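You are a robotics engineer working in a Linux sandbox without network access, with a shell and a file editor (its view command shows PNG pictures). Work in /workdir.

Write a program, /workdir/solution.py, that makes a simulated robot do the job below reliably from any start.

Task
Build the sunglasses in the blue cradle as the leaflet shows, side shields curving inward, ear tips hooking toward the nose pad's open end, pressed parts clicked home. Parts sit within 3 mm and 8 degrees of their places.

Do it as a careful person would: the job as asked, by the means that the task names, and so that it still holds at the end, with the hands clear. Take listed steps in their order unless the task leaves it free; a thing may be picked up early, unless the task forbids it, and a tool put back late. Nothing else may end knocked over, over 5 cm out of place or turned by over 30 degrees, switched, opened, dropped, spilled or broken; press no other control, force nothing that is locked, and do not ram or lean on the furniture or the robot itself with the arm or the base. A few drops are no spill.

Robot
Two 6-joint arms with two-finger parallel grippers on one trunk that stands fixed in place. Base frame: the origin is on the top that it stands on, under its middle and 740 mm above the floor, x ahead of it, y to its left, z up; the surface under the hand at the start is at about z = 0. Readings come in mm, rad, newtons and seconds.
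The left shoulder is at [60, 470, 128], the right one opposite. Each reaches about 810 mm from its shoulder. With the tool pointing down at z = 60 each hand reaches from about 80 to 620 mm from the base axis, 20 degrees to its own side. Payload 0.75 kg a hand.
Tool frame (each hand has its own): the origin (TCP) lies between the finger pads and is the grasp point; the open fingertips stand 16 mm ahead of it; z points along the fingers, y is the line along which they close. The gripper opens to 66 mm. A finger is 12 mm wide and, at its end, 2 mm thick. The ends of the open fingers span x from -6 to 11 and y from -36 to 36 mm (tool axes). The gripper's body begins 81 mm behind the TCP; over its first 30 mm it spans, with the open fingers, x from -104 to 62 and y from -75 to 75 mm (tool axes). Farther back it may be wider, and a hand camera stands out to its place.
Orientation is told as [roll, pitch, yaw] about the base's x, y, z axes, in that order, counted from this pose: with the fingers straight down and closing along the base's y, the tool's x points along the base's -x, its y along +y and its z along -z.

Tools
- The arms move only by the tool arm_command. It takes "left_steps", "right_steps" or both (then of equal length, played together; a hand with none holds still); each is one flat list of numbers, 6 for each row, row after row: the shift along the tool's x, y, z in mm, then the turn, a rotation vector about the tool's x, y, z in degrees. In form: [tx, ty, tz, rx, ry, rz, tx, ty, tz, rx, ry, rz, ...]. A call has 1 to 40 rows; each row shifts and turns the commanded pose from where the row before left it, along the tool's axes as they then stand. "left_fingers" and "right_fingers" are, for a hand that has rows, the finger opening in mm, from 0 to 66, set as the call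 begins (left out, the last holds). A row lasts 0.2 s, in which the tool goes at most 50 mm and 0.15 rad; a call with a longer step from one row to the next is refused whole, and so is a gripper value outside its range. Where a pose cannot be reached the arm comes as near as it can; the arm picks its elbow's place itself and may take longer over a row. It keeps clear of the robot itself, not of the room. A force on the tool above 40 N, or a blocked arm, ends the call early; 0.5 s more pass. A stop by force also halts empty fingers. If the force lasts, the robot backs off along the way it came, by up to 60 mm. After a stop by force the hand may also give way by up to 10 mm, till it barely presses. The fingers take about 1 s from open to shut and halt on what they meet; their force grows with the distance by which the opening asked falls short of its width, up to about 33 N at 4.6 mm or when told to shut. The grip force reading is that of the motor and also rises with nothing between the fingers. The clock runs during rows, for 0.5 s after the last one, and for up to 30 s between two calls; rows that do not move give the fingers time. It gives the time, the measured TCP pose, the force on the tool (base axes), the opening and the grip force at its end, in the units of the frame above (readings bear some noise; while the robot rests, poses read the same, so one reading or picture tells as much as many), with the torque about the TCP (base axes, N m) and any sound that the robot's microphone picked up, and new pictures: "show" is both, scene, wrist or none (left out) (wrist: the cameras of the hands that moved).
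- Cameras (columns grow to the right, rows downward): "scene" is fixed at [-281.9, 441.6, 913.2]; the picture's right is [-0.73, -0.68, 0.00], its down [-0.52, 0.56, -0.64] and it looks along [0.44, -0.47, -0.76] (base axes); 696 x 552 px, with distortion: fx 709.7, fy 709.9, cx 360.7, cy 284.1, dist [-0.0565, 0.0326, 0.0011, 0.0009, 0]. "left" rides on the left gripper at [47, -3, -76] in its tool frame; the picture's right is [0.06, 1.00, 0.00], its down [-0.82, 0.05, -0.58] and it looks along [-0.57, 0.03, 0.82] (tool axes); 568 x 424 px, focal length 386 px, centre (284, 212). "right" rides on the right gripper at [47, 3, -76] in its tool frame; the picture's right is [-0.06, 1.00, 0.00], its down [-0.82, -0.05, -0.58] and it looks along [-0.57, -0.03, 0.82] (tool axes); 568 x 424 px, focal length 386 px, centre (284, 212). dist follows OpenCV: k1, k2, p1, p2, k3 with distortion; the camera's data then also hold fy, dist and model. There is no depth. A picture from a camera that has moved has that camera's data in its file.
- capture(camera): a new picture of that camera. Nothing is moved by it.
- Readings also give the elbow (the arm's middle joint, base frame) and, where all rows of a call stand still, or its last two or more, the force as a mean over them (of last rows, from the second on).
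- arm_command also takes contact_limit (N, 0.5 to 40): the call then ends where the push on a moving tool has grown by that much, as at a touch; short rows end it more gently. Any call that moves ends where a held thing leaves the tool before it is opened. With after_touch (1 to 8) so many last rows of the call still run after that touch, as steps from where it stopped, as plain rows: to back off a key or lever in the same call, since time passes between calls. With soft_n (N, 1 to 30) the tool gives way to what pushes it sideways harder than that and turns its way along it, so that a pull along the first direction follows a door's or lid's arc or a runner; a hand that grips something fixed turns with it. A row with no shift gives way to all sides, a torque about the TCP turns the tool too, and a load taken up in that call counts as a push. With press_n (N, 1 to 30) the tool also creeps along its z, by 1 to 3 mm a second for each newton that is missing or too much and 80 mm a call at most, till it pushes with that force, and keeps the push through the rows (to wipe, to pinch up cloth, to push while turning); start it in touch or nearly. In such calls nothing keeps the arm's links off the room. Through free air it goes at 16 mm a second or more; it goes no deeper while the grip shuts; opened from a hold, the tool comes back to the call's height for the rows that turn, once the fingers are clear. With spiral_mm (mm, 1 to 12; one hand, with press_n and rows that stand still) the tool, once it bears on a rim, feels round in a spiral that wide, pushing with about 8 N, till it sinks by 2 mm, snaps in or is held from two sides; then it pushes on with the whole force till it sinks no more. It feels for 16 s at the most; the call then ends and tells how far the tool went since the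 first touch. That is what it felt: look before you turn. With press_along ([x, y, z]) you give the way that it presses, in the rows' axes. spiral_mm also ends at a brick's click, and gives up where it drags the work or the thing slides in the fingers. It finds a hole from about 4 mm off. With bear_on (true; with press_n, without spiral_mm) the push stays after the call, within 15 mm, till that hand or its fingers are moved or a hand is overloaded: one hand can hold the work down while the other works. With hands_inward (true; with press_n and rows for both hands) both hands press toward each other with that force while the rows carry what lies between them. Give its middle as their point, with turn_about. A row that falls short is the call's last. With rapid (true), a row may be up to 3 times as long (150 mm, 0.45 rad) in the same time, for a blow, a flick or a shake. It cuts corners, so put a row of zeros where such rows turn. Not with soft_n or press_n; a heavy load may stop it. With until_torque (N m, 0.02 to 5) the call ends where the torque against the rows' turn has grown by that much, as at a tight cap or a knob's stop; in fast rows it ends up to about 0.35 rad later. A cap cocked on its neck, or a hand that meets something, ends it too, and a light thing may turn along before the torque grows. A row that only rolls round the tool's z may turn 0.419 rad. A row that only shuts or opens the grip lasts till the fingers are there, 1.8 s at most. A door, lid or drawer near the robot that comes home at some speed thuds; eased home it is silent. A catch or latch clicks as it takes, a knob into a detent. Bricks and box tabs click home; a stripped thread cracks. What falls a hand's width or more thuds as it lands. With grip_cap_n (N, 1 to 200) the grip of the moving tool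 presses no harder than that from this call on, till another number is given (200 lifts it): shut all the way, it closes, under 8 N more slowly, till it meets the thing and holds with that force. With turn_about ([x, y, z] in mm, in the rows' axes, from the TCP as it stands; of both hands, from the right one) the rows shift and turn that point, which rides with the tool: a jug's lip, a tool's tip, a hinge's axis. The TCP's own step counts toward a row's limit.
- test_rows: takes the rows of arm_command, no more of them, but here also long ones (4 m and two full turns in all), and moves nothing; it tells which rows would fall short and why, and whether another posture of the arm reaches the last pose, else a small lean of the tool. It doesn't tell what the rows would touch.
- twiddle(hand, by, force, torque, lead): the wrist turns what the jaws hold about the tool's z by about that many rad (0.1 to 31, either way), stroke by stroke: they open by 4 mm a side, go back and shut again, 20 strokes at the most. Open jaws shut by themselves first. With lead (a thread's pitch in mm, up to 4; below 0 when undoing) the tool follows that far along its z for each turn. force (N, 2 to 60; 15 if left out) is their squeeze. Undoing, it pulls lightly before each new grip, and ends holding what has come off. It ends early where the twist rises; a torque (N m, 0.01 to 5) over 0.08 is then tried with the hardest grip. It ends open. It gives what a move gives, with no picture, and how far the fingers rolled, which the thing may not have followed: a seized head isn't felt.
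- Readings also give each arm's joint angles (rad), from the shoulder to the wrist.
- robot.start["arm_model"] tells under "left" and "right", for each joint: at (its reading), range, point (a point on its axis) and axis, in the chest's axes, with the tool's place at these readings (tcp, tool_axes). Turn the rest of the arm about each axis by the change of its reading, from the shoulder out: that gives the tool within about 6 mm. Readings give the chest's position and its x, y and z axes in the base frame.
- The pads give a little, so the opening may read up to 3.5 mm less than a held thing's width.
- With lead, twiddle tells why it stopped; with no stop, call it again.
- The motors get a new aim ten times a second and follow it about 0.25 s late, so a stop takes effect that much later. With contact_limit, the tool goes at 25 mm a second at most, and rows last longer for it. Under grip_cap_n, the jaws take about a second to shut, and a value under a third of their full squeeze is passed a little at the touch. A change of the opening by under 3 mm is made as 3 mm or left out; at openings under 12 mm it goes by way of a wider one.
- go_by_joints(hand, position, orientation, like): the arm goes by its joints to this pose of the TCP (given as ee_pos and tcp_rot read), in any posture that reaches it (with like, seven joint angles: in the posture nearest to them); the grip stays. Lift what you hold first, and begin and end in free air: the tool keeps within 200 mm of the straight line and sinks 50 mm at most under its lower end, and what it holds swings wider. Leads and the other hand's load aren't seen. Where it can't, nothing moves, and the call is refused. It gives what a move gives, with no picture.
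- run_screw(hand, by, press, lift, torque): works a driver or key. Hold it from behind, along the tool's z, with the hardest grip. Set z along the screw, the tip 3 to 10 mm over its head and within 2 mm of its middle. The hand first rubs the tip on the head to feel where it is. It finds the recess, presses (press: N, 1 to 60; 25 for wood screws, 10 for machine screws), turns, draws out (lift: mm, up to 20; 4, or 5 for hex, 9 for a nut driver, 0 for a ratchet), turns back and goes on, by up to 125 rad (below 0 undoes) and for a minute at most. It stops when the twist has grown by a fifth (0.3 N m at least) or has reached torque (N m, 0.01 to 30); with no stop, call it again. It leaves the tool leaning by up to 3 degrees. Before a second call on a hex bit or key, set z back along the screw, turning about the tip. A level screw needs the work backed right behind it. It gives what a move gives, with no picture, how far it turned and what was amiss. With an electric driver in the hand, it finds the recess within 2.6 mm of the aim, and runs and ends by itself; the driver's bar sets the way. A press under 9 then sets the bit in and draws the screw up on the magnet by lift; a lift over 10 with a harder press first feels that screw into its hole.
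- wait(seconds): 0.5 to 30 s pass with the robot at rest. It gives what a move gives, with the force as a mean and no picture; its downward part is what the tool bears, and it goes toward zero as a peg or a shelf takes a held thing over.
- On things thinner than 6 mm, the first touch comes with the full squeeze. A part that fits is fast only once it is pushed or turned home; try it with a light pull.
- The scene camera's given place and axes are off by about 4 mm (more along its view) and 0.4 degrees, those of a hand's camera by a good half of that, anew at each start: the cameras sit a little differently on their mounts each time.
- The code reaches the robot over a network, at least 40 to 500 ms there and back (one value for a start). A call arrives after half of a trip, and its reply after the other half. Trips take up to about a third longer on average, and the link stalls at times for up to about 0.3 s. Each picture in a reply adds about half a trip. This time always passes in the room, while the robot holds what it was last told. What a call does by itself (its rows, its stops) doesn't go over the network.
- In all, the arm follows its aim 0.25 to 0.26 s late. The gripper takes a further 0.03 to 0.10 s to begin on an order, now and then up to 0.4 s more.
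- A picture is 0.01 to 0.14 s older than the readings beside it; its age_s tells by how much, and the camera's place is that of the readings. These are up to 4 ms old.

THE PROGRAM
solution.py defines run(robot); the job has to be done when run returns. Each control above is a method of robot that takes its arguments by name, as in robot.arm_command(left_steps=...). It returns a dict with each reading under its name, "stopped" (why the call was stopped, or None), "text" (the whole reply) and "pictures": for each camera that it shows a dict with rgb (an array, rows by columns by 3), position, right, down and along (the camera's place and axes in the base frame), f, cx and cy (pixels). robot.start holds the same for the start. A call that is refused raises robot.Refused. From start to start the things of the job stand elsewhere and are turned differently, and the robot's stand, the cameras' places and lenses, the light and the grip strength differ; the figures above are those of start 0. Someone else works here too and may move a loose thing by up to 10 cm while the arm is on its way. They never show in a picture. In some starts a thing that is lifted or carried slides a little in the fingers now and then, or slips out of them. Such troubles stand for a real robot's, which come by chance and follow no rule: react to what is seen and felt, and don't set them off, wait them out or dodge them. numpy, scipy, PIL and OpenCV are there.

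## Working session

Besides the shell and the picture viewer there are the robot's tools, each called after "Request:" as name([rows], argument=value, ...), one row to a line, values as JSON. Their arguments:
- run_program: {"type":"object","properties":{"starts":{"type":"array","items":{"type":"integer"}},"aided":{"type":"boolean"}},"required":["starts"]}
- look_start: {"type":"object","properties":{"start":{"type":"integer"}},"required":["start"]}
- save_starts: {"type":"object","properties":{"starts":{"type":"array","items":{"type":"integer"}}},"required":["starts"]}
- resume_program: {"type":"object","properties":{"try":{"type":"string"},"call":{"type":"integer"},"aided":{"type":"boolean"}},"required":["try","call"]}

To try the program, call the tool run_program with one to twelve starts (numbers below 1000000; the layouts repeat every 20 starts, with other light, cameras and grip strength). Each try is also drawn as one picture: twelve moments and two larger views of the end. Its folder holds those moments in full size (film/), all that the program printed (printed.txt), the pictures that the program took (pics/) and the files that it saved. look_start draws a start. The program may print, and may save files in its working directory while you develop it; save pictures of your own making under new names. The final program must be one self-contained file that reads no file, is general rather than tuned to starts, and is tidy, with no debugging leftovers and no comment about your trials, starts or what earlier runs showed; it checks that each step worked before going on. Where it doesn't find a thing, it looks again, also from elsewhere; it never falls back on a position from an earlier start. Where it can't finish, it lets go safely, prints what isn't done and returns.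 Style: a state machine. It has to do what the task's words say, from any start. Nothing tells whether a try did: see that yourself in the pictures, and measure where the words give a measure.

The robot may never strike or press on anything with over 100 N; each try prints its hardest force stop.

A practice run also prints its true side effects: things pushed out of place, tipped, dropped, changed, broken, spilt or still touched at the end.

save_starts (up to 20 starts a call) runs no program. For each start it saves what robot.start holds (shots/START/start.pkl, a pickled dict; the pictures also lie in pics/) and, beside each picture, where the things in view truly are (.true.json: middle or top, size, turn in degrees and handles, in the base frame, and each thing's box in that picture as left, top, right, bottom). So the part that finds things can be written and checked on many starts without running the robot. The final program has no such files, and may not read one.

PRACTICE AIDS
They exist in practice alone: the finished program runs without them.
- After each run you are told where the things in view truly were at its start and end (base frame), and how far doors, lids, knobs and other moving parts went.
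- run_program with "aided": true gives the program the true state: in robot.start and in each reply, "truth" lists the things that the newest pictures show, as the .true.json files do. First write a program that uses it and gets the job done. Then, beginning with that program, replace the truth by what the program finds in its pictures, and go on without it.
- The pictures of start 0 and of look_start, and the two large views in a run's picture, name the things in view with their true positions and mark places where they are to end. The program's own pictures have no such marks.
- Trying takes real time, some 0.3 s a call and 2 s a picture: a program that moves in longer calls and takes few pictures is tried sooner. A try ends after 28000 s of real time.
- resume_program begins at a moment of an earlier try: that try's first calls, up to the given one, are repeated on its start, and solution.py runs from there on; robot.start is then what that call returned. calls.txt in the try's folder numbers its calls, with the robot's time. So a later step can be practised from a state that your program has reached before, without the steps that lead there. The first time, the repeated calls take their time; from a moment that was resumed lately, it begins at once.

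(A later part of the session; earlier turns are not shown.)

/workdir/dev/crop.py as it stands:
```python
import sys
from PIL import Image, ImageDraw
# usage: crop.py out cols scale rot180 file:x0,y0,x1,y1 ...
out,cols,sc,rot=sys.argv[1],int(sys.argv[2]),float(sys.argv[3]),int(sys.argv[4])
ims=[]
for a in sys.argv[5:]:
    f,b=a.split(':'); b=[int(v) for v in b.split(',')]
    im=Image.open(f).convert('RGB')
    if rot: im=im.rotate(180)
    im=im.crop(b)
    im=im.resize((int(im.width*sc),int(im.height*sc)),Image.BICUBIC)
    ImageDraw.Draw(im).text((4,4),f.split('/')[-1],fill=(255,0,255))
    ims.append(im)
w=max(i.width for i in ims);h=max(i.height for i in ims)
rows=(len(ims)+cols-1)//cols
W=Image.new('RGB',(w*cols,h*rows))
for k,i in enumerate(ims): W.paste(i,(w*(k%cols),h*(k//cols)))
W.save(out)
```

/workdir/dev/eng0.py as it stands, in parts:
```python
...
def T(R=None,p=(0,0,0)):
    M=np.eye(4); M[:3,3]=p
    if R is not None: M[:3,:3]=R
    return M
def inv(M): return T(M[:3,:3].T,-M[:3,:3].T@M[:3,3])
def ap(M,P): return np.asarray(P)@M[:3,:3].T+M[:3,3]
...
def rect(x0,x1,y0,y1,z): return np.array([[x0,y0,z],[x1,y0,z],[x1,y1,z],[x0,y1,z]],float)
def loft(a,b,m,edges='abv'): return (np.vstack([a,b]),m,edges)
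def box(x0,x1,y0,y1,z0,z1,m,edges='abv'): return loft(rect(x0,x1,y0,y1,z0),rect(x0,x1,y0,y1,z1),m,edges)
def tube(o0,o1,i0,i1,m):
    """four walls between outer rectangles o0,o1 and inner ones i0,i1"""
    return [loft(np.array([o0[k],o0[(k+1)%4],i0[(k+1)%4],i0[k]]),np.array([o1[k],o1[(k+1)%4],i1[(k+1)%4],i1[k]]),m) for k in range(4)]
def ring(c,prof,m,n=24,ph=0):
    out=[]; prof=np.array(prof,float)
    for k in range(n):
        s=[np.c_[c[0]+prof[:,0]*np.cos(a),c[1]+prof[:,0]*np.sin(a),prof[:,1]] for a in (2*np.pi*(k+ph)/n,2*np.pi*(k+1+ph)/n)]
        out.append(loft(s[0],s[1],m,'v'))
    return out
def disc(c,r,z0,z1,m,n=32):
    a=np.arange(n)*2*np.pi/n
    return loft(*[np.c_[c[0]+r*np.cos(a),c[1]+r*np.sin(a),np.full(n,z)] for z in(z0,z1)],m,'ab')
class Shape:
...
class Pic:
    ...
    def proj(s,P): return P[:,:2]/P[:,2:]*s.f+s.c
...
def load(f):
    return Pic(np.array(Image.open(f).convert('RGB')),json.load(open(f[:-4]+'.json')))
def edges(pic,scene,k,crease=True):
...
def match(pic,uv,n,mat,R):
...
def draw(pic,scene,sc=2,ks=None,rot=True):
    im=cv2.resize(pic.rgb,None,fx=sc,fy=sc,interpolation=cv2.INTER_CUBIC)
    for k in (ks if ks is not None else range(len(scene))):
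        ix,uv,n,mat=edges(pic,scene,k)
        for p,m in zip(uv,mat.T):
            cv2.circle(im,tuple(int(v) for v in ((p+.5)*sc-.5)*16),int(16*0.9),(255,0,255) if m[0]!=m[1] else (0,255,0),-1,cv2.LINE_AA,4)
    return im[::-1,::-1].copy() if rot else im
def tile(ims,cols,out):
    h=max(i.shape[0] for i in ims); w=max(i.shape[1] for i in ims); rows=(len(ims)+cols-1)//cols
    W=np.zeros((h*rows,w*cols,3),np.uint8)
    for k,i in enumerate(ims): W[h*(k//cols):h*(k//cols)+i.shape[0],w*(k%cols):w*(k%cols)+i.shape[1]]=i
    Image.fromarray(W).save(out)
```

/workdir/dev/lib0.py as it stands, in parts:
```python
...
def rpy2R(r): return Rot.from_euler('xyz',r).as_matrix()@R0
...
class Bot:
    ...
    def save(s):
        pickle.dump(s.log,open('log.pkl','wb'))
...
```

View /tmp/a.png

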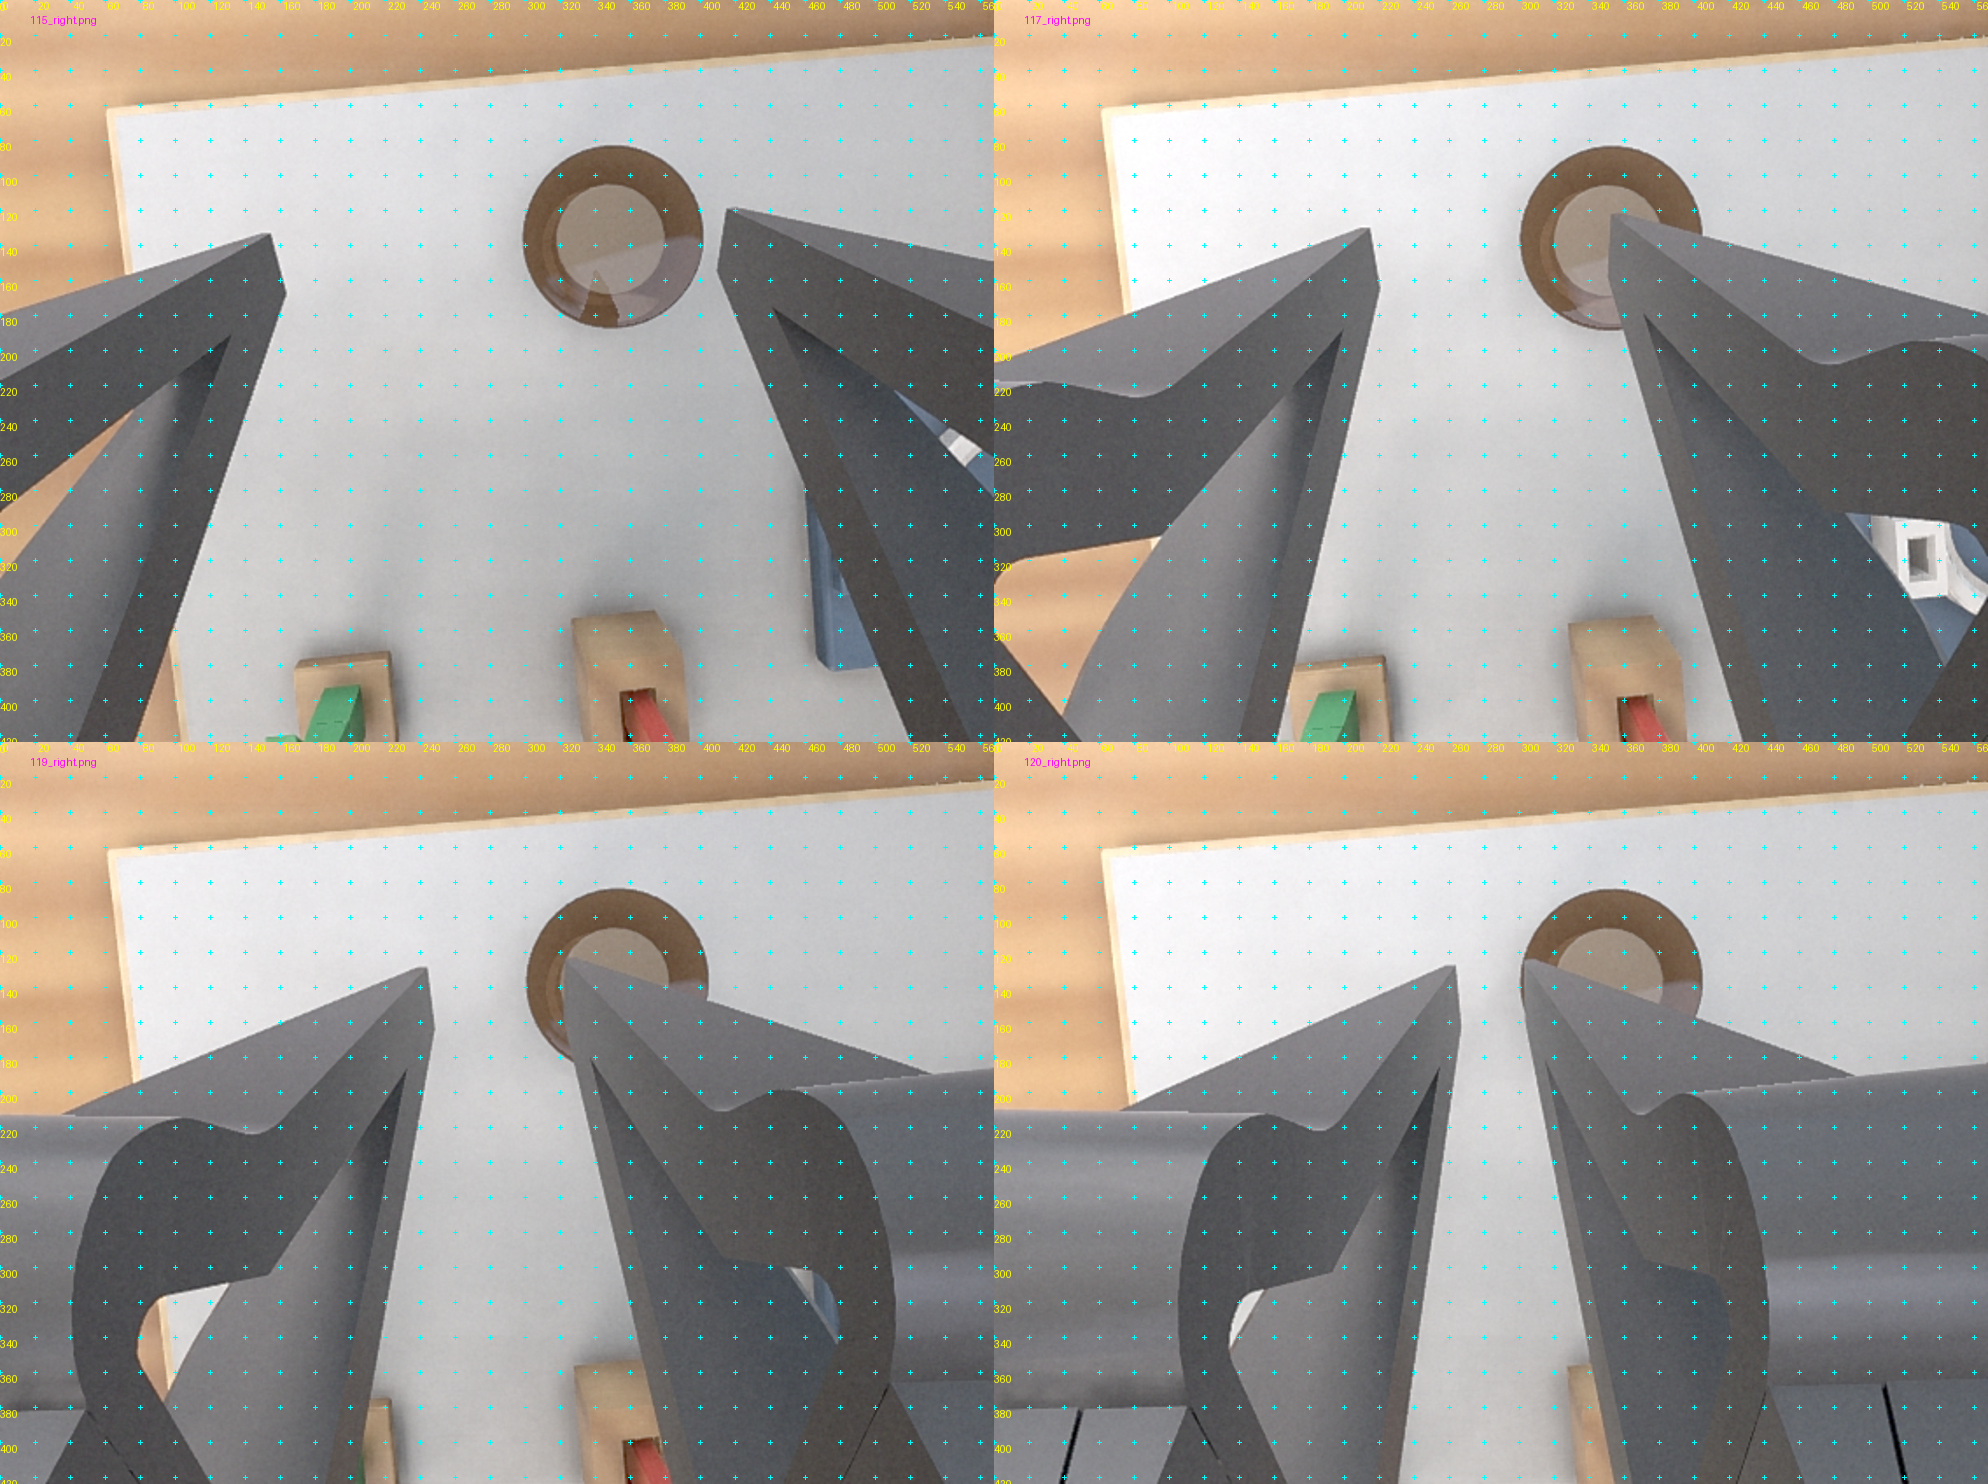

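View /tmp/b.png

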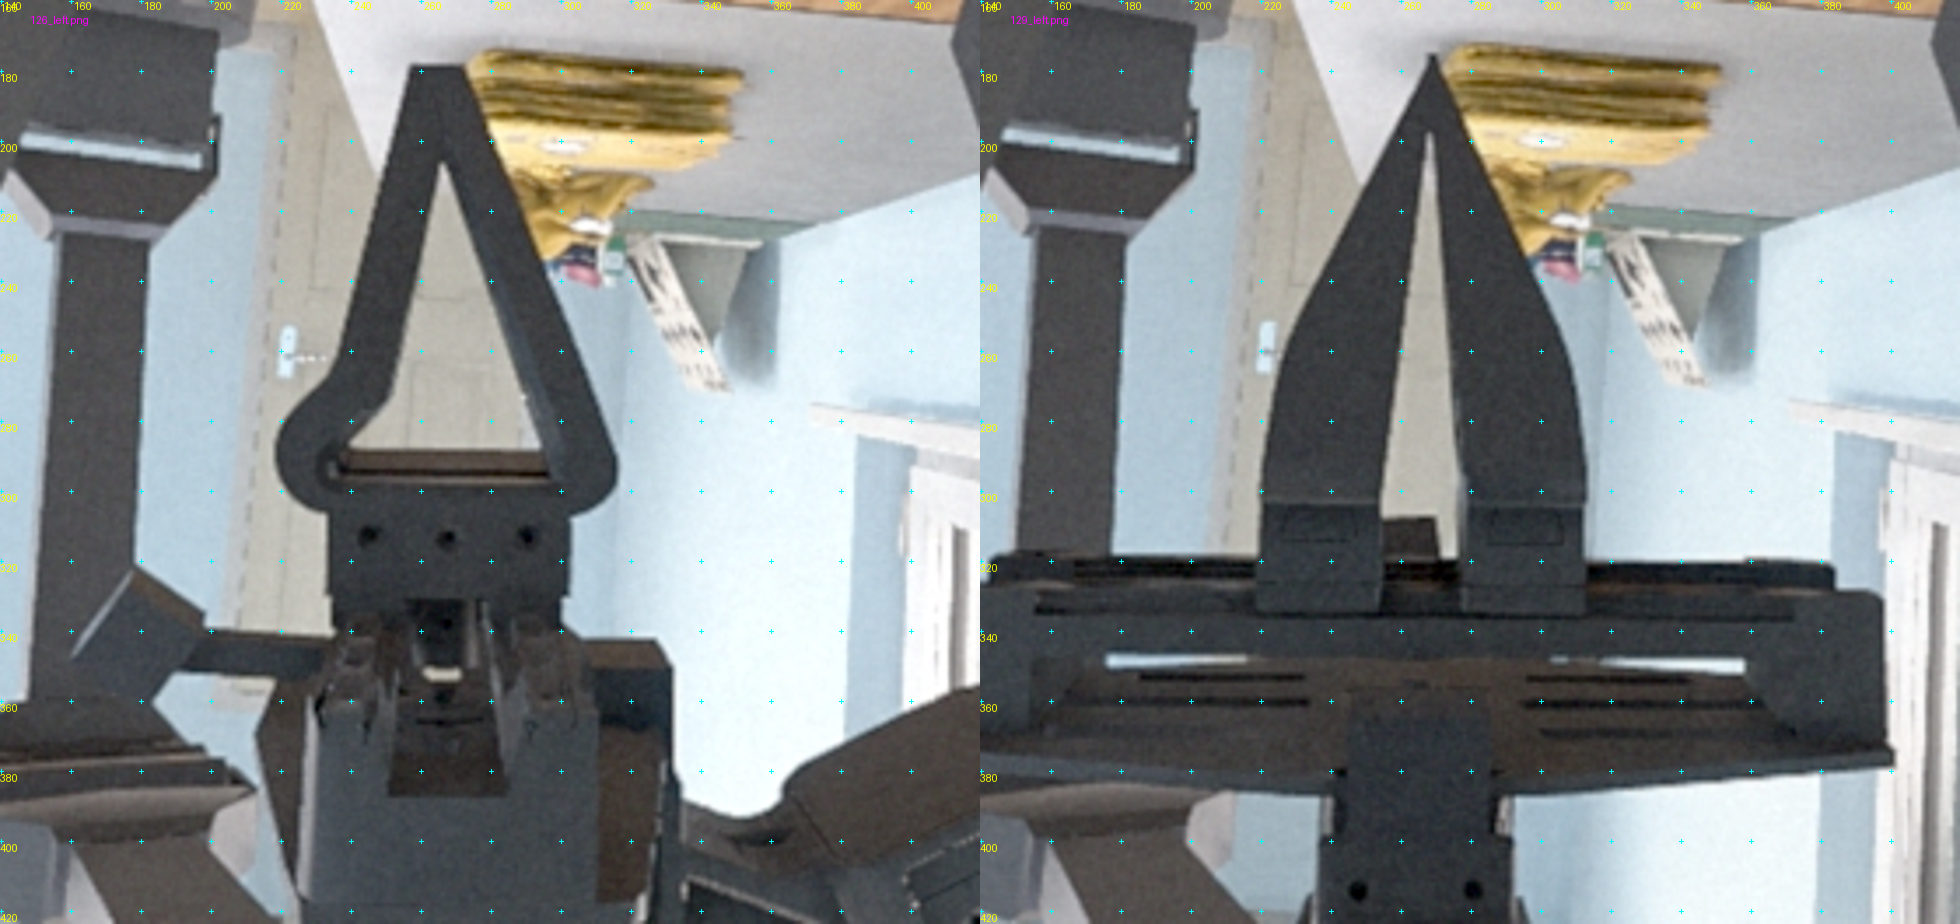

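```bash
cd /workdir; cat > dev/par0.py <<'EOF'
from eng0 import *
P0=dict(
 # frame
 ry=34,Ro=26.5,Rb=25.3,Rc=22.6,Rs=21.3,Rl=18.6,zl=20,zs=22,zt=24,zb=23,
 sx=6,sy=66,shx=9,shy=6,sz=30,hx=4.2,hy=2.2,cx=5.2,cy=3.2,cz=28.5,
 bx0=2,bx1=14,bz=23,px=8,pw=2,pz=27,pz2=28,pw2=1.3,
 # cradle
 kx0=-38,kx1=38,ky=80,tz=21,tw=12,tx0=27.2,tx1=35,ty0=72.7,ty1=80,
 # board
 ox0=-120,ox1=80,oy=250,mi=2,
 ax=35,ayl=137,ayr=-133,ahx=13,ahy=10,az=33,slx=7,sly=3.5,
 ex=35,eyl=205,eyr=-205,ehx=10,ehy=10,ez=15,
 nx0=-105,nx1=-61,nhy=16,nz=13,npx=-76,npw=1.8,npz=17,
 lx=-75,ly=130,lr=13,lr2=15,
 # finger
 fx0=-1.8,fx1=7.6,fz=16,fs=.085,fk0=.32,fk1=.25,ft=.8,fo=.5,
)
def frame(p):
    S=[]
    for s in(-1,1):
        c=(0,s*p['ry'])
        S+=ring(c,[(p['Rl'],17),(p['Rs'],17),(p['Rs'],p['zl']),(p['Rl'],p['zl'])],'white',32)
        S+=ring(c,[(p['Rs'],17),(p['Ro'],17),(p['Ro'],p['zb']),(p['Rb'],p['zt']),(p['Rc'],p['zt']),(p['Rs'],p['zs'])],'white',32)
        r=lambda a,b,z:rect(p['sx']-a,p['sx']+a,s*p['sy']-b,s*p['sy']+b,z)
        S+=tube(r(p['shx'],p['shy'],17),r(p['shx'],p['shy'],p['cz']),r(p['hx'],p['hy'],17),r(p['hx'],p['hy'],p['cz']),'white')
        S+=tube(r(p['shx'],p['shy'],p['cz']),r(p['shx'],p['shy'],p['sz']),r(p['hx'],p['hy'],p['cz']),r(p['cx'],p['cy'],p['sz']),'white')
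        S+=[box(p['sx']-p['shx']+1,p['sx']+p['shx']-1,*sorted((s*56,s*61)),17,21,'white','')]
    S+=[box(p['bx0'],p['bx1'],-12,12,17,p['bz'],'white')]
    r=lambda w,z:rect(p['px']-w,p['px']+w,-w,w,z)
    S+=[loft(r(p['pw'],p['bz']),r(p['pw'],p['pz']),'white'),loft(r(p['pw'],p['pz']),r(p['pw2'],p['pz2']),'white','b')]
    return S
def board(p):
    S=[box(p['kx0'],p['kx1'],-p['ky'],p['ky'],9,17,'cradle')]
    for s in(-1,1):
        for u in(-1,1): S+=[box(*sorted((u*p['tx0'],u*p['tx1'])),s*p['ry']-p['tw'],s*p['ry']+p['tw'],17,p['tz'],'cradle','')]
        S+=[box(p['sx']-p['tw'],p['sx']+p['tw'],*sorted((s*p['ty0'],s*p['ty1'])),17,p['tz'],'cradle','')]
    S+=[box(p['ox0'],p['ox1'],-p['oy'],p['oy'],0,8.5,'wood','')]
    m=p['mi']; S+=[box(p['ox0']+m,p['ox1']-m,-p['oy']+m,p['oy']-m,8.5,9,'mat','b')]
    for y in(p['ayl'],p['ayr']):
        r=lambda a,b,z:rect(p['ax']-a,p['ax']+a,y-b,y+b,z)
        S+=tube(r(p['ahx'],p['ahy'],9),r(p['ahx'],p['ahy'],p['az']),r(p['slx'],p['sly'],9),r(p['slx'],p['sly'],p['az']),'wood')
    for y in(p['eyl'],p['eyr']): S+=[box(p['ex']-p['ehx'],p['ex']+p['ehx'],y-p['ehy'],y+p['ehy'],9,p['ez'],'wood')]
    S+=[box(p['nx0'],p['nx1'],-p['nhy'],p['nhy'],9,p['nz'],'wood'),box(p['npx']-p['npw'],p['npx']+p['npw'],-p['npw'],p['npw'],p['nz'],p['npz'],'wood')]
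    for s in(-1,1): S+=[disc((p['lx'],s*p['ly']),p['lr'],9,21,'mat')[:2]+('',),disc((p['lx'],s*p['ly']),p.get('lR',21),21,p.get('lz',25),'lens')]
    return S
def finger(p,s):
    def sec(z,yo=None):
        d=p['fz']-z; yi=p['fs']*d; yo=yo or p['ft']+p['fo']*d
        return rect(p['fx0']-p['fk0']*d,p['fx1']+p['fk1']*d,s*yi,s*yo,z)
    S=[loft(sec(p['fz']),sec(-32),'finger','av')]
    S+=[loft(sec(-32),sec(-60,27),'finger','')]
    S+=[loft(*[np.array([[21+10*np.cos(a),s*y,-53+10*np.sin(a)] for a in np.arange(8)*np.pi/4]) for y in(5.5,27)],'finger','')]
    S+=[box(-17,23,*sorted((s*6.5,s*27)),-82,-58,'finger','')]
    return S
EOF
cat > /tmp/t.py <<'EOF'
import sys; sys.path.insert(0,'dev')
from par0 import *
from lib0 import rpy2R
import pickle,glob,time
L=[r for r in pickle.load(open('runs/004_start0/log.pkl','rb')) if r[3].get('pictures')]
F=Shape(frame(P0));B=Shape(board(P0));FG=[Shape(finger(P0,s)) for s in(-1,1)]
ims=[]
for tag,h,c,r in [L[i] for i in(0,3,4,6,9,13,17,33,37,38)]:
    pic=Pic(r['pictures'][h]['rgb'],r['pictures'][h]); C=inv(pic.read); W=C@T(p=(195,-30,0)); H=C@T(rpy2R(r[h+'_tcp_rot']),r[h+'_ee_pos']); g=r[h+'_finger_gap']
    sc=[(F,W),(B,W),(FG[0],H@T(p=(0,-g/2,0))),(FG[1],H@T(p=(0,g/2,0)))]
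    t=time.time(); ims.append(draw(pic,sc,1)); print(time.time()-t)
tile(ims[:9],3,'/tmp/a.png')
EOF
python3 /tmp/t.py
```

```text
0.0310361385345459
0.027325868606567383
0.026523590087890625
0.023569583892822266
0.025749683380126953
0.02938079833984375
0.006179332733154297
0.0055539608001708984
0.020310401916503906
0.022767305374145508
```

View /tmp/a.png

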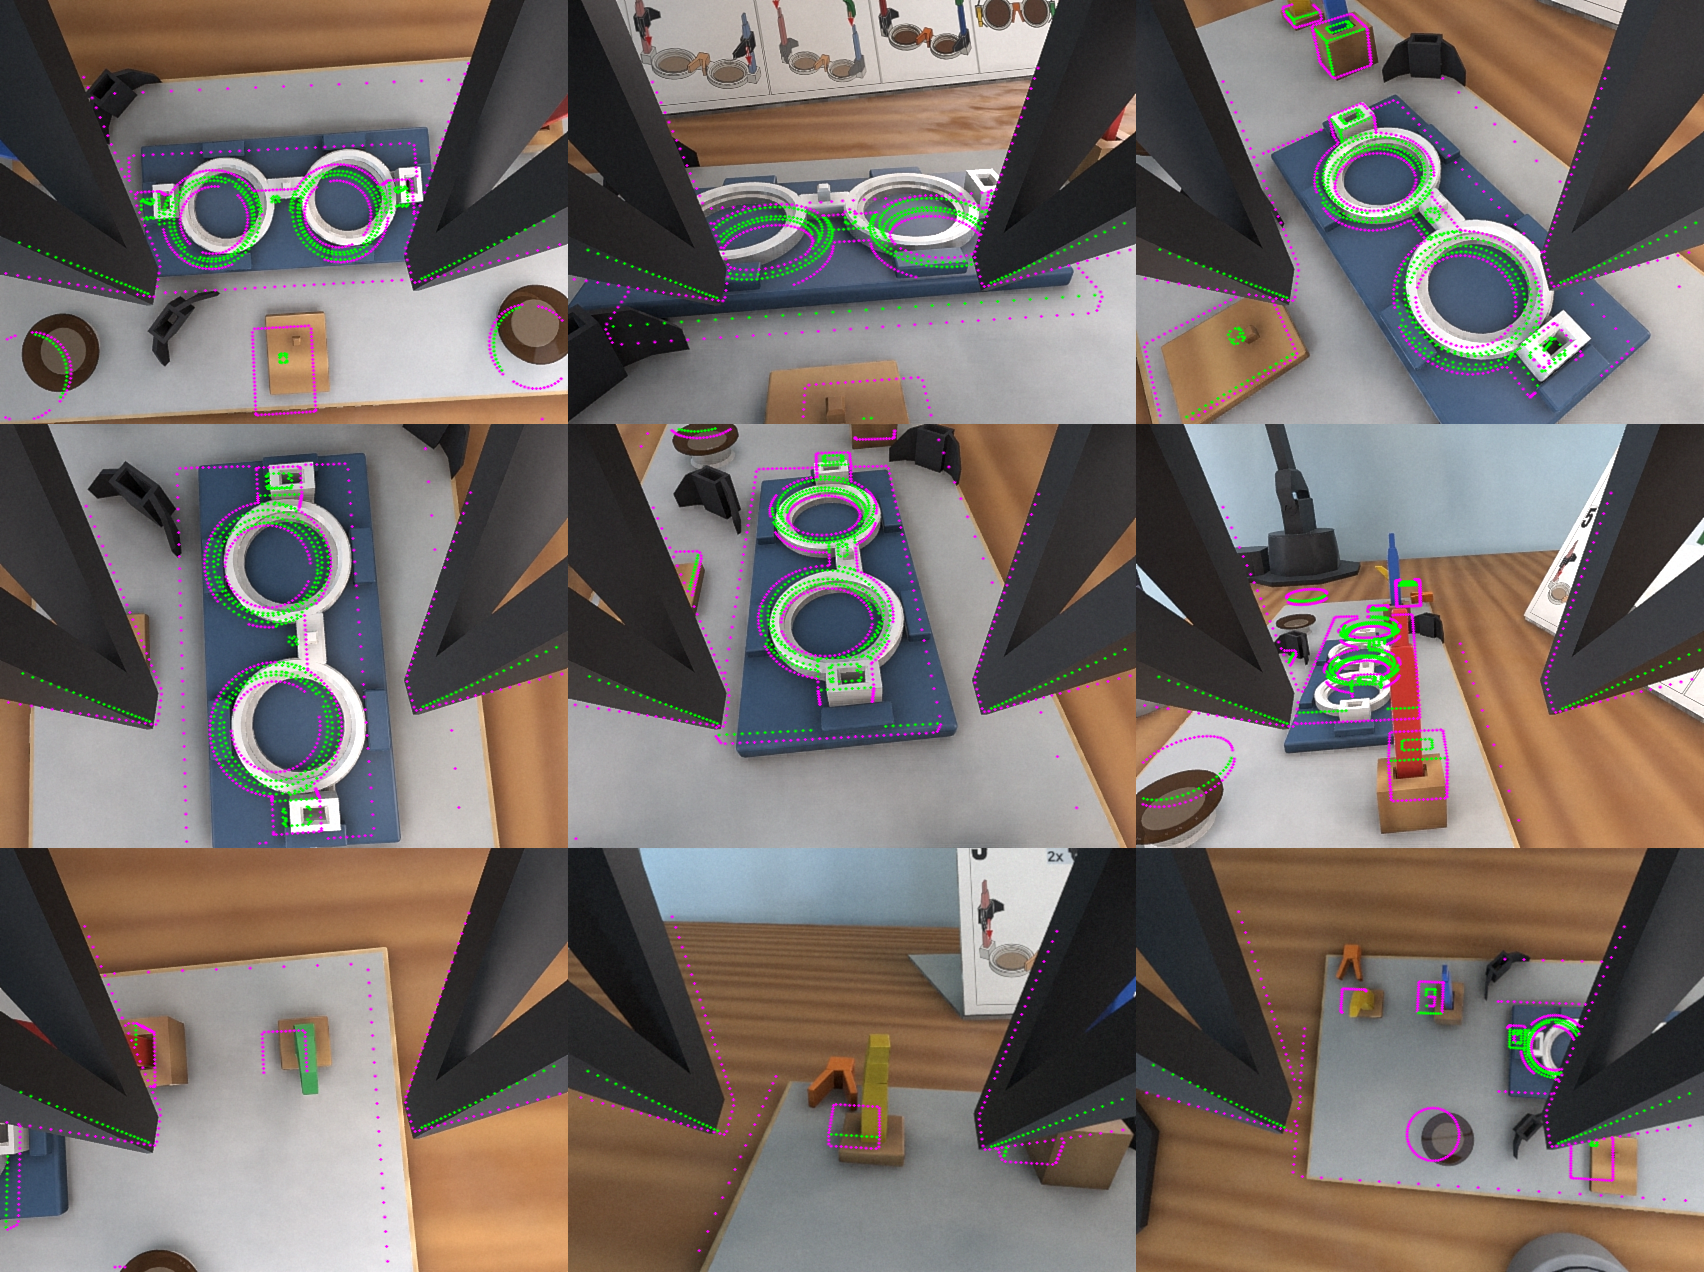

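```bash
cd /workdir; cat >> dev/eng0.py <<'EOF'
def coarse(pic,uv,n,mat,R=48,rots=(-4,-2,0,2,4),scales=(0.94,1,1.06),sig=2.5):
    """best image similarity (returned as a camera motion) of the edge samples"""
    im=cv2.GaussianBlur(np.sqrt(pic.img),(0,0),sig)
    gx=cv2.Sobel(im,cv2.CV_32F,1,0)/8; gy=cv2.Sobel(im,cv2.CV_32F,0,1)/8
    pad=R+60; gx=np.pad(gx,((pad,pad),(pad,pad),(0,0)))[::2,::2]; gy=np.pad(gy,((pad,pad),(pad,pad),(0,0)))[::2,::2]
    k=(mat[0]!=mat[1])&(mat>=0).all(0); uv,n,mat=uv[k],n[k],mat[:,k]
    # one sample per image cell
    _,k=np.unique(np.round(uv/5),axis=0,return_index=True); uv,n,mat=uv[k],n[k],mat[:,k]
    dc=np.sqrt(COLS[mat[1]])-np.sqrt(COLS[mat[0]]); dc/=np.linalg.norm(dc,axis=1,keepdims=True); dc=dc.astype(np.float32)
    r=R//2; best=(-1e9,); cen=uv.mean(0)
    W=[]
    big=r+22
    for p,nn,d in zip(uv,n,dc):
        x,y=np.round((p+pad)/2).astype(int)
        W.append(np.clip((gx[y-big:y+big+1,x-big:x+big+1]*nn[0]+gy[y-big:y+big+1,x-big:x+big+1]*nn[1])@d,-0.15,0.35))
    for a in rots:
        c,s=np.cos(np.radians(a)),np.sin(np.radians(a))
        for sc in scales:
            q=np.clip(np.round((((uv-cen)@np.array([[c,s],[-s,c]]))*sc+cen-uv)/2).astype(int),-22,22)+22
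            acc=sum(w[y:y+2*r+1,x:x+2*r+1] for w,(x,y) in zip(W,q))
            j=np.unravel_index(acc.argmax(),acc.shape)
            if acc[j]>best[0]: best=(acc[j],a,sc,2*(j[1]-r),2*(j[0]-r))
    v,a,sc,du,dv=best; c,s=np.cos(np.radians(a)),np.sin(np.radians(a))
    return (lambda u:((u-cen)@np.array([[c,s],[-s,c]]))*sc+cen+[du,dv]),best,len(uv)
def solve(pic,P,n,tgt,w,prior=(10,10,10,.06,.06,.06),c=1.0,D0=None):
    """camera-frame motion D that brings points P onto the lines (tgt, n)"""
    def res(v): 
        r=((pic.proj(ap(ex(v),P))-tgt)*n).sum(1)*w
        return np.r_[np.sign(r)*c*np.sqrt(np.log1p((r/c)**2)),v/np.array(prior)]
    return ex(least_squares(res,np.zeros(6),x_scale=[1,1,1,.01,.01,.01]).x)
def track(pic,mov,fix,do_coarse=True,radii=(8,6,4,3,2),verbose=False):
    D=np.eye(4)
    def get():
        sc=[(s,D@M) for s,M in mov]+fix; E=[edges(pic,sc,k) for k in range(len(mov))]
        P=np.vstack([ap(sc[k][1],sc[k][0].P[e[0]]) for k,e in enumerate(E)])
        return P,np.vstack([e[1] for e in E]),np.vstack([e[2] for e in E]),np.hstack([e[3] for e in E])
    if do_coarse:
        P,uv,n,mat=get(); f,best,N=coarse(pic,uv,n,mat)
        if verbose: print(best,N)
        D=solve(pic,np.vstack([P,P]),np.repeat(np.eye(2),len(P),0),np.vstack([f(uv)]*2),0.1,c=100)
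    for R in radii:
        P,uv,n,mat=get()
        if R>3: k=mat[0]!=mat[1]; P,uv,n,mat=P[k],uv[k],n[k],mat[:,k]
        off,st=match(pic,uv,n,mat,R); w=np.clip(st/20,0,1)
        D=solve(pic,P,n,uv+off[:,None]*n,w,c=R/3)@D
    return D,np.mean((np.abs(off)<0.8)&(st>4))
EOF
cat > /tmp/t.py <<'EOF'
import sys; sys.path.insert(0,'dev')
from par0 import *
from lib0 import rpy2R
import pickle,glob,time
np.set_printoptions(precision=1,suppress=True,linewidth=170)
L=[r for r in pickle.load(open('runs/004_start0/log.pkl','rb')) if r[3].get('pictures')]
F=Shape(frame(P0));B=Shape(board(P0));FG=[Shape(finger(P0,s)) for s in(-1,1)]
ims=[];out=[]
for i,(tag,h,c,r) in enumerate(L):
    pic=Pic(r['pictures'][h]['rgb'],r['pictures'][h]); C=inv(pic.read); W=C@T(p=(195,-30,0)); H=C@T(rpy2R(r[h+'_tcp_rot']),r[h+'_ee_pos']); g=r[h+'_finger_gap']
    fix=[(FG[0],H@T(p=(0,-g/2,0))),(FG[1],H@T(p=(0,g/2,0)))]
    t=time.time()
    D,q=track(pic,[(F,W),(B,W)],fix,verbose=False)
    print(i,tag,round(q,2),D[:3,3],np.degrees(Rot.from_matrix(D[:3,:3]).as_rotvec()),round(time.time()-t,2))
    ims.append(draw(pic,[(F,D@W),(B,D@W)]+fix,1)); out.append(D@W)
    cv2.putText(ims[-1],str(i),(5,30),0,1,(255,255,0),2)
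pickle.dump(out,open('/tmp/init.pkl','wb'))
tile([cv2.resize(i,None,fx=.58,fy=.58,interpolation=cv2.INTER_AREA) for i in ims],6,'/tmp/a.png')
EOF
python3 /tmp/t.py
```

```text
0 frame 0 30 0.6 [ 3.2 -8.9  6. ] [-4.7 -2.6 -1. ] 0.3
1 frame 0 30 0.55 [ 0.7 -7.6  5.7] [-4.2 -2.  -1.6] 0.2
2 frame 0 0 0.66 [ 1.8 -4.7  1.6] [-4.1  0.3 -1.5] 0.2
3 frame 0 -25 0.55 [ 2.8  1.5 -1.5] [-2.7  2.8 -0.4] 0.2
4 frame 60 0 0.44 [-0.4  4.3  1.1] [ 0.3 -1.  -2.8] 0.35
5 frame 90 -20 0.58 [1.8 1.  1.9] [ 1.4  0.5 -3.3] 0.34
6 frame 90 30 0.53 [ 4.4  4.6 -1.6] [ 1.1 -4.6 -1.1] 0.28
7 socket 0 30 0.53 [ 1.6 -7.1  5. ] [-4.  -2.8 -2.1] 0.18
8 socket 0 -20 0.62 [ 4.2 -1.3 -0.8] [-3.5  1.9 -1.2] 0.15
9 socket 90 0 0.58 [-0.3  2.4  0.3] [ 1.3 -1.5 -3.3] 0.26
10 socket 40 0 0.41 [ 3.6  1.3 -0.3] [-1.  -2.2 -2.3] 0.33
11 red 0 0 0.41 [ 7.1 -8.6 -4.3] [-5.  -3.2  0. ] 0.16
12 red 0 -30 0.46 [ 4.5  4.7 -2.3] [-1.6  1.   1.8] 0.11
13 red 90 -30 0.5 [-2.7  0.1 -1.6] [ 3.1  2.  -2.1] 0.28
14 red 45 -30 0.37 [ 12.5   1.3 -12.2] [-2.4 -3.  -3.4] 0.18
15 green 0 -25 0.69 [-11.2 -17.8   1. ] [-9.4  7.   0.2] 0.05
16 green 90 -25 0.48 [-3.7 -2.3  0.5] [ 2.6  2.6 -1.6] 0.36
17 green 0 30 0.5 [-5.   0.6  7. ] [-2.  -2.3 -2.2] 0.08
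18 green 60 0 0.46 [-12.8   4.9   2.3] [ 1.6  0.9 -2.7] 0.19
19 lens 0 30 0.44 [ 1.2 -0.1  5.9] [-1.8 -2.9 -1.3] 0.09
20 lens 90 -25 0.52 [-0.3 -1.   5.5] [ 0.6  1.5 -3.3] 0.36
21 block 0 30 0.56 [-7.5 -9.6  8.4] [-5.3  0.8 -2.6] 0.12
22 block 90 -10 0.47 [-0.9  1.9  1. ] [ 0.5  0.  -3.5] 0.17
23 shield 50 -25 0.43 [3.8 2.5 2.6] [-1.6  1.3 -2.5] 0.17
24 shield 140 -25 0.42 [ 2.6 -3.3  8.4] [ 2.7  0.6 -2.6] 0.12
25 shield 95 0 0.57 [1.  4.3 0.4] [ 1.5 -2.  -2.9] 0.14
26 nose 0 30 0.41 [ 8.  -7.3  0.7] [-3.5 -4.6  1.6] 0.05
27 nose 0 -20 0.35 [-8.1  1.5  2.5] [1.9 0.6 4.8] 0.04
28 nose -90 -25 0.28 [-3.6 -2.4 -0.9] [-2.9  1.3  6.1] 0.22
29 nose -150 -10 0.36 [ 2.2  5.9 -9.4] [ 1.4 -0.3  2.6] 0.13
30 nose -45 0 0.55 [ 3.1 -1.  -3.1] [-1.3 -3.   0.9] 0.04
31 yellow -90 -25 0.45 [ 2.5  1.8 -2.7] [-1.1 -1.1  2.2] 0.27
32 yellow 0 30 0.5 [-11.8  11.9  -8.3] [4.  1.8 0.3] 0.06
33 yellow 0 -25 0.4 [-2.   3.1 -4.4] [ 3.  -1.1  1.1] 0.04
34 shield -43 -20 0.32 [-0.5  2.4  8.9] [-0.2 -2.7  0. ] 0.09
35 shield -133 -20 0.42 [-1.6  5.5 -1. ] [-0.1  0.1  2.7] 0.32
36 shield -90 30 0.37 [ -6.8 -13.1   0.9] [-8.2  0.9  2. ] 0.11
37 board 0 30 0.51 [ 6.8  6.  -3.5] [ 1.5 -3.5  1. ] 0.16
38 board -90 20 0.5 [-1.   1.4 -5.1] [-1.7 -1.4  1.7] 0.27
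```

View /tmp/a.png

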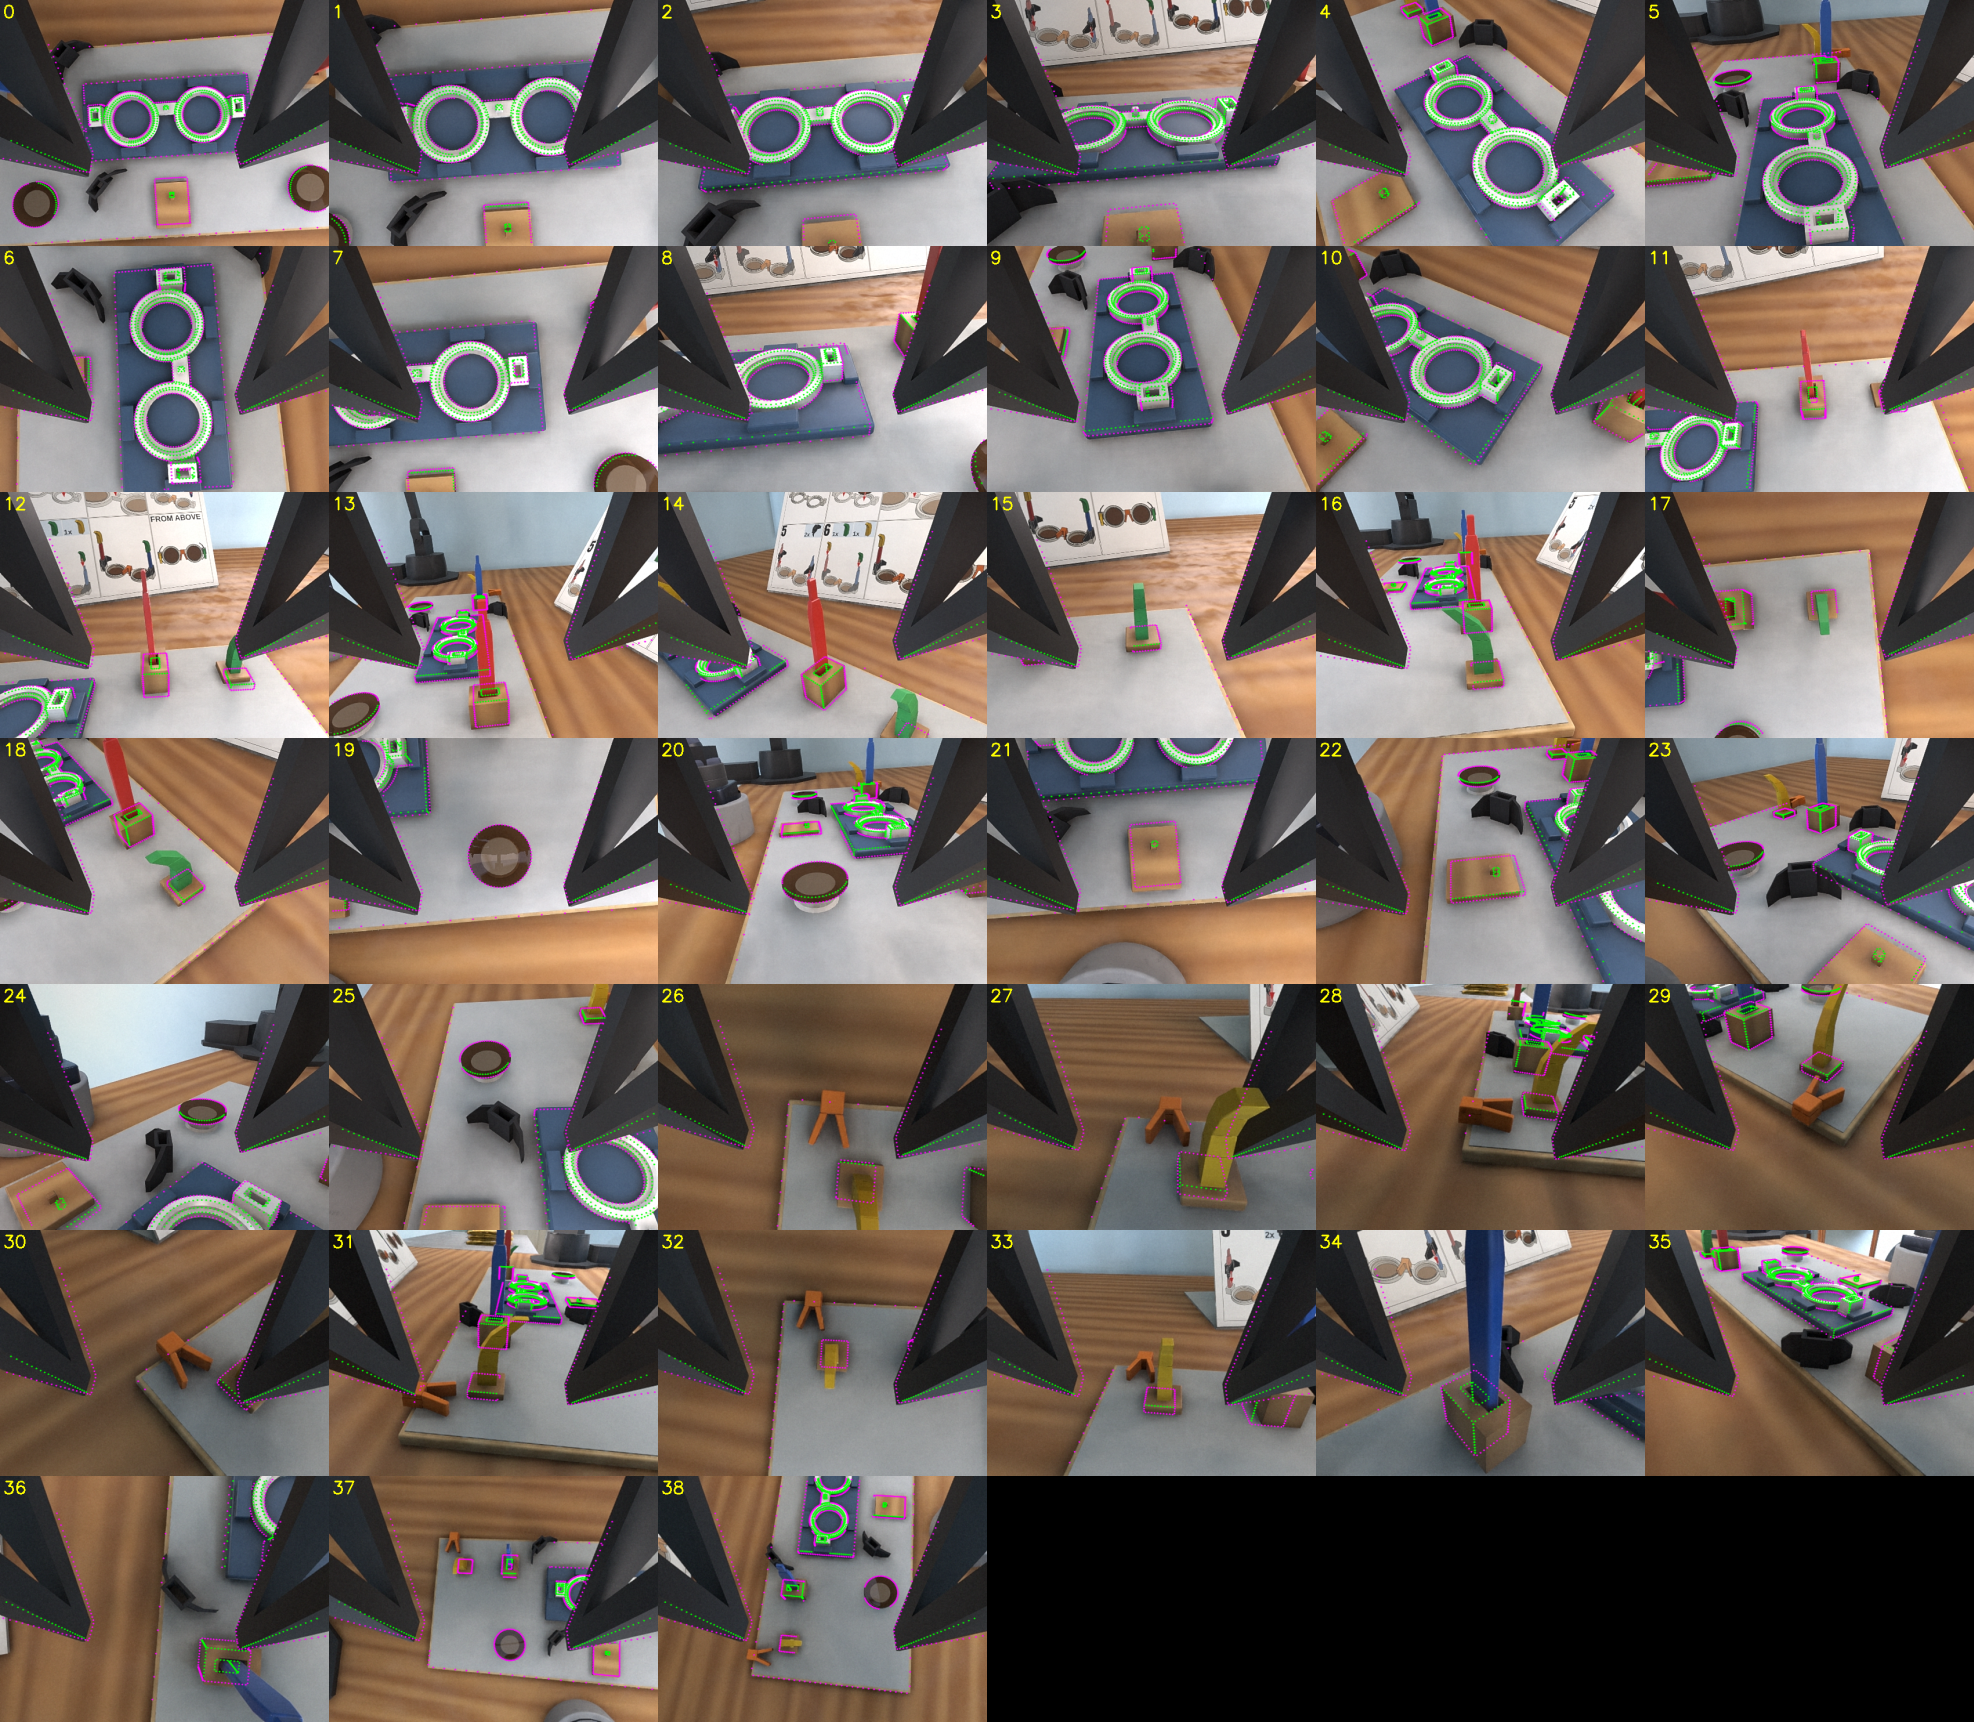

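```bash
cd /workdir/runs/004_start0; python3 /workdir/dev/crop.py /tmp/a.png 3 4 1 pics/065_right.png:200,170,360,330 pics/054_right.png:200,160,360,320 pics/050_right.png:170,120,330,280 pics/093_right.png:190,170,350,330 pics/140_left.png:215,130,375,290 pics/144_left.png:215,110,375,270 pics/108_left.png:220,160,380,320 pics/115_left.png:220,150,380,310 pics/111_left.png:230,150,390,310;  python3 -c "
from PIL import Image
Image.open('/tmp/a.png').point(lambda v:255*(v/255)**0.65).save('/tmp/a.png')"
```

```text
(no output)
```

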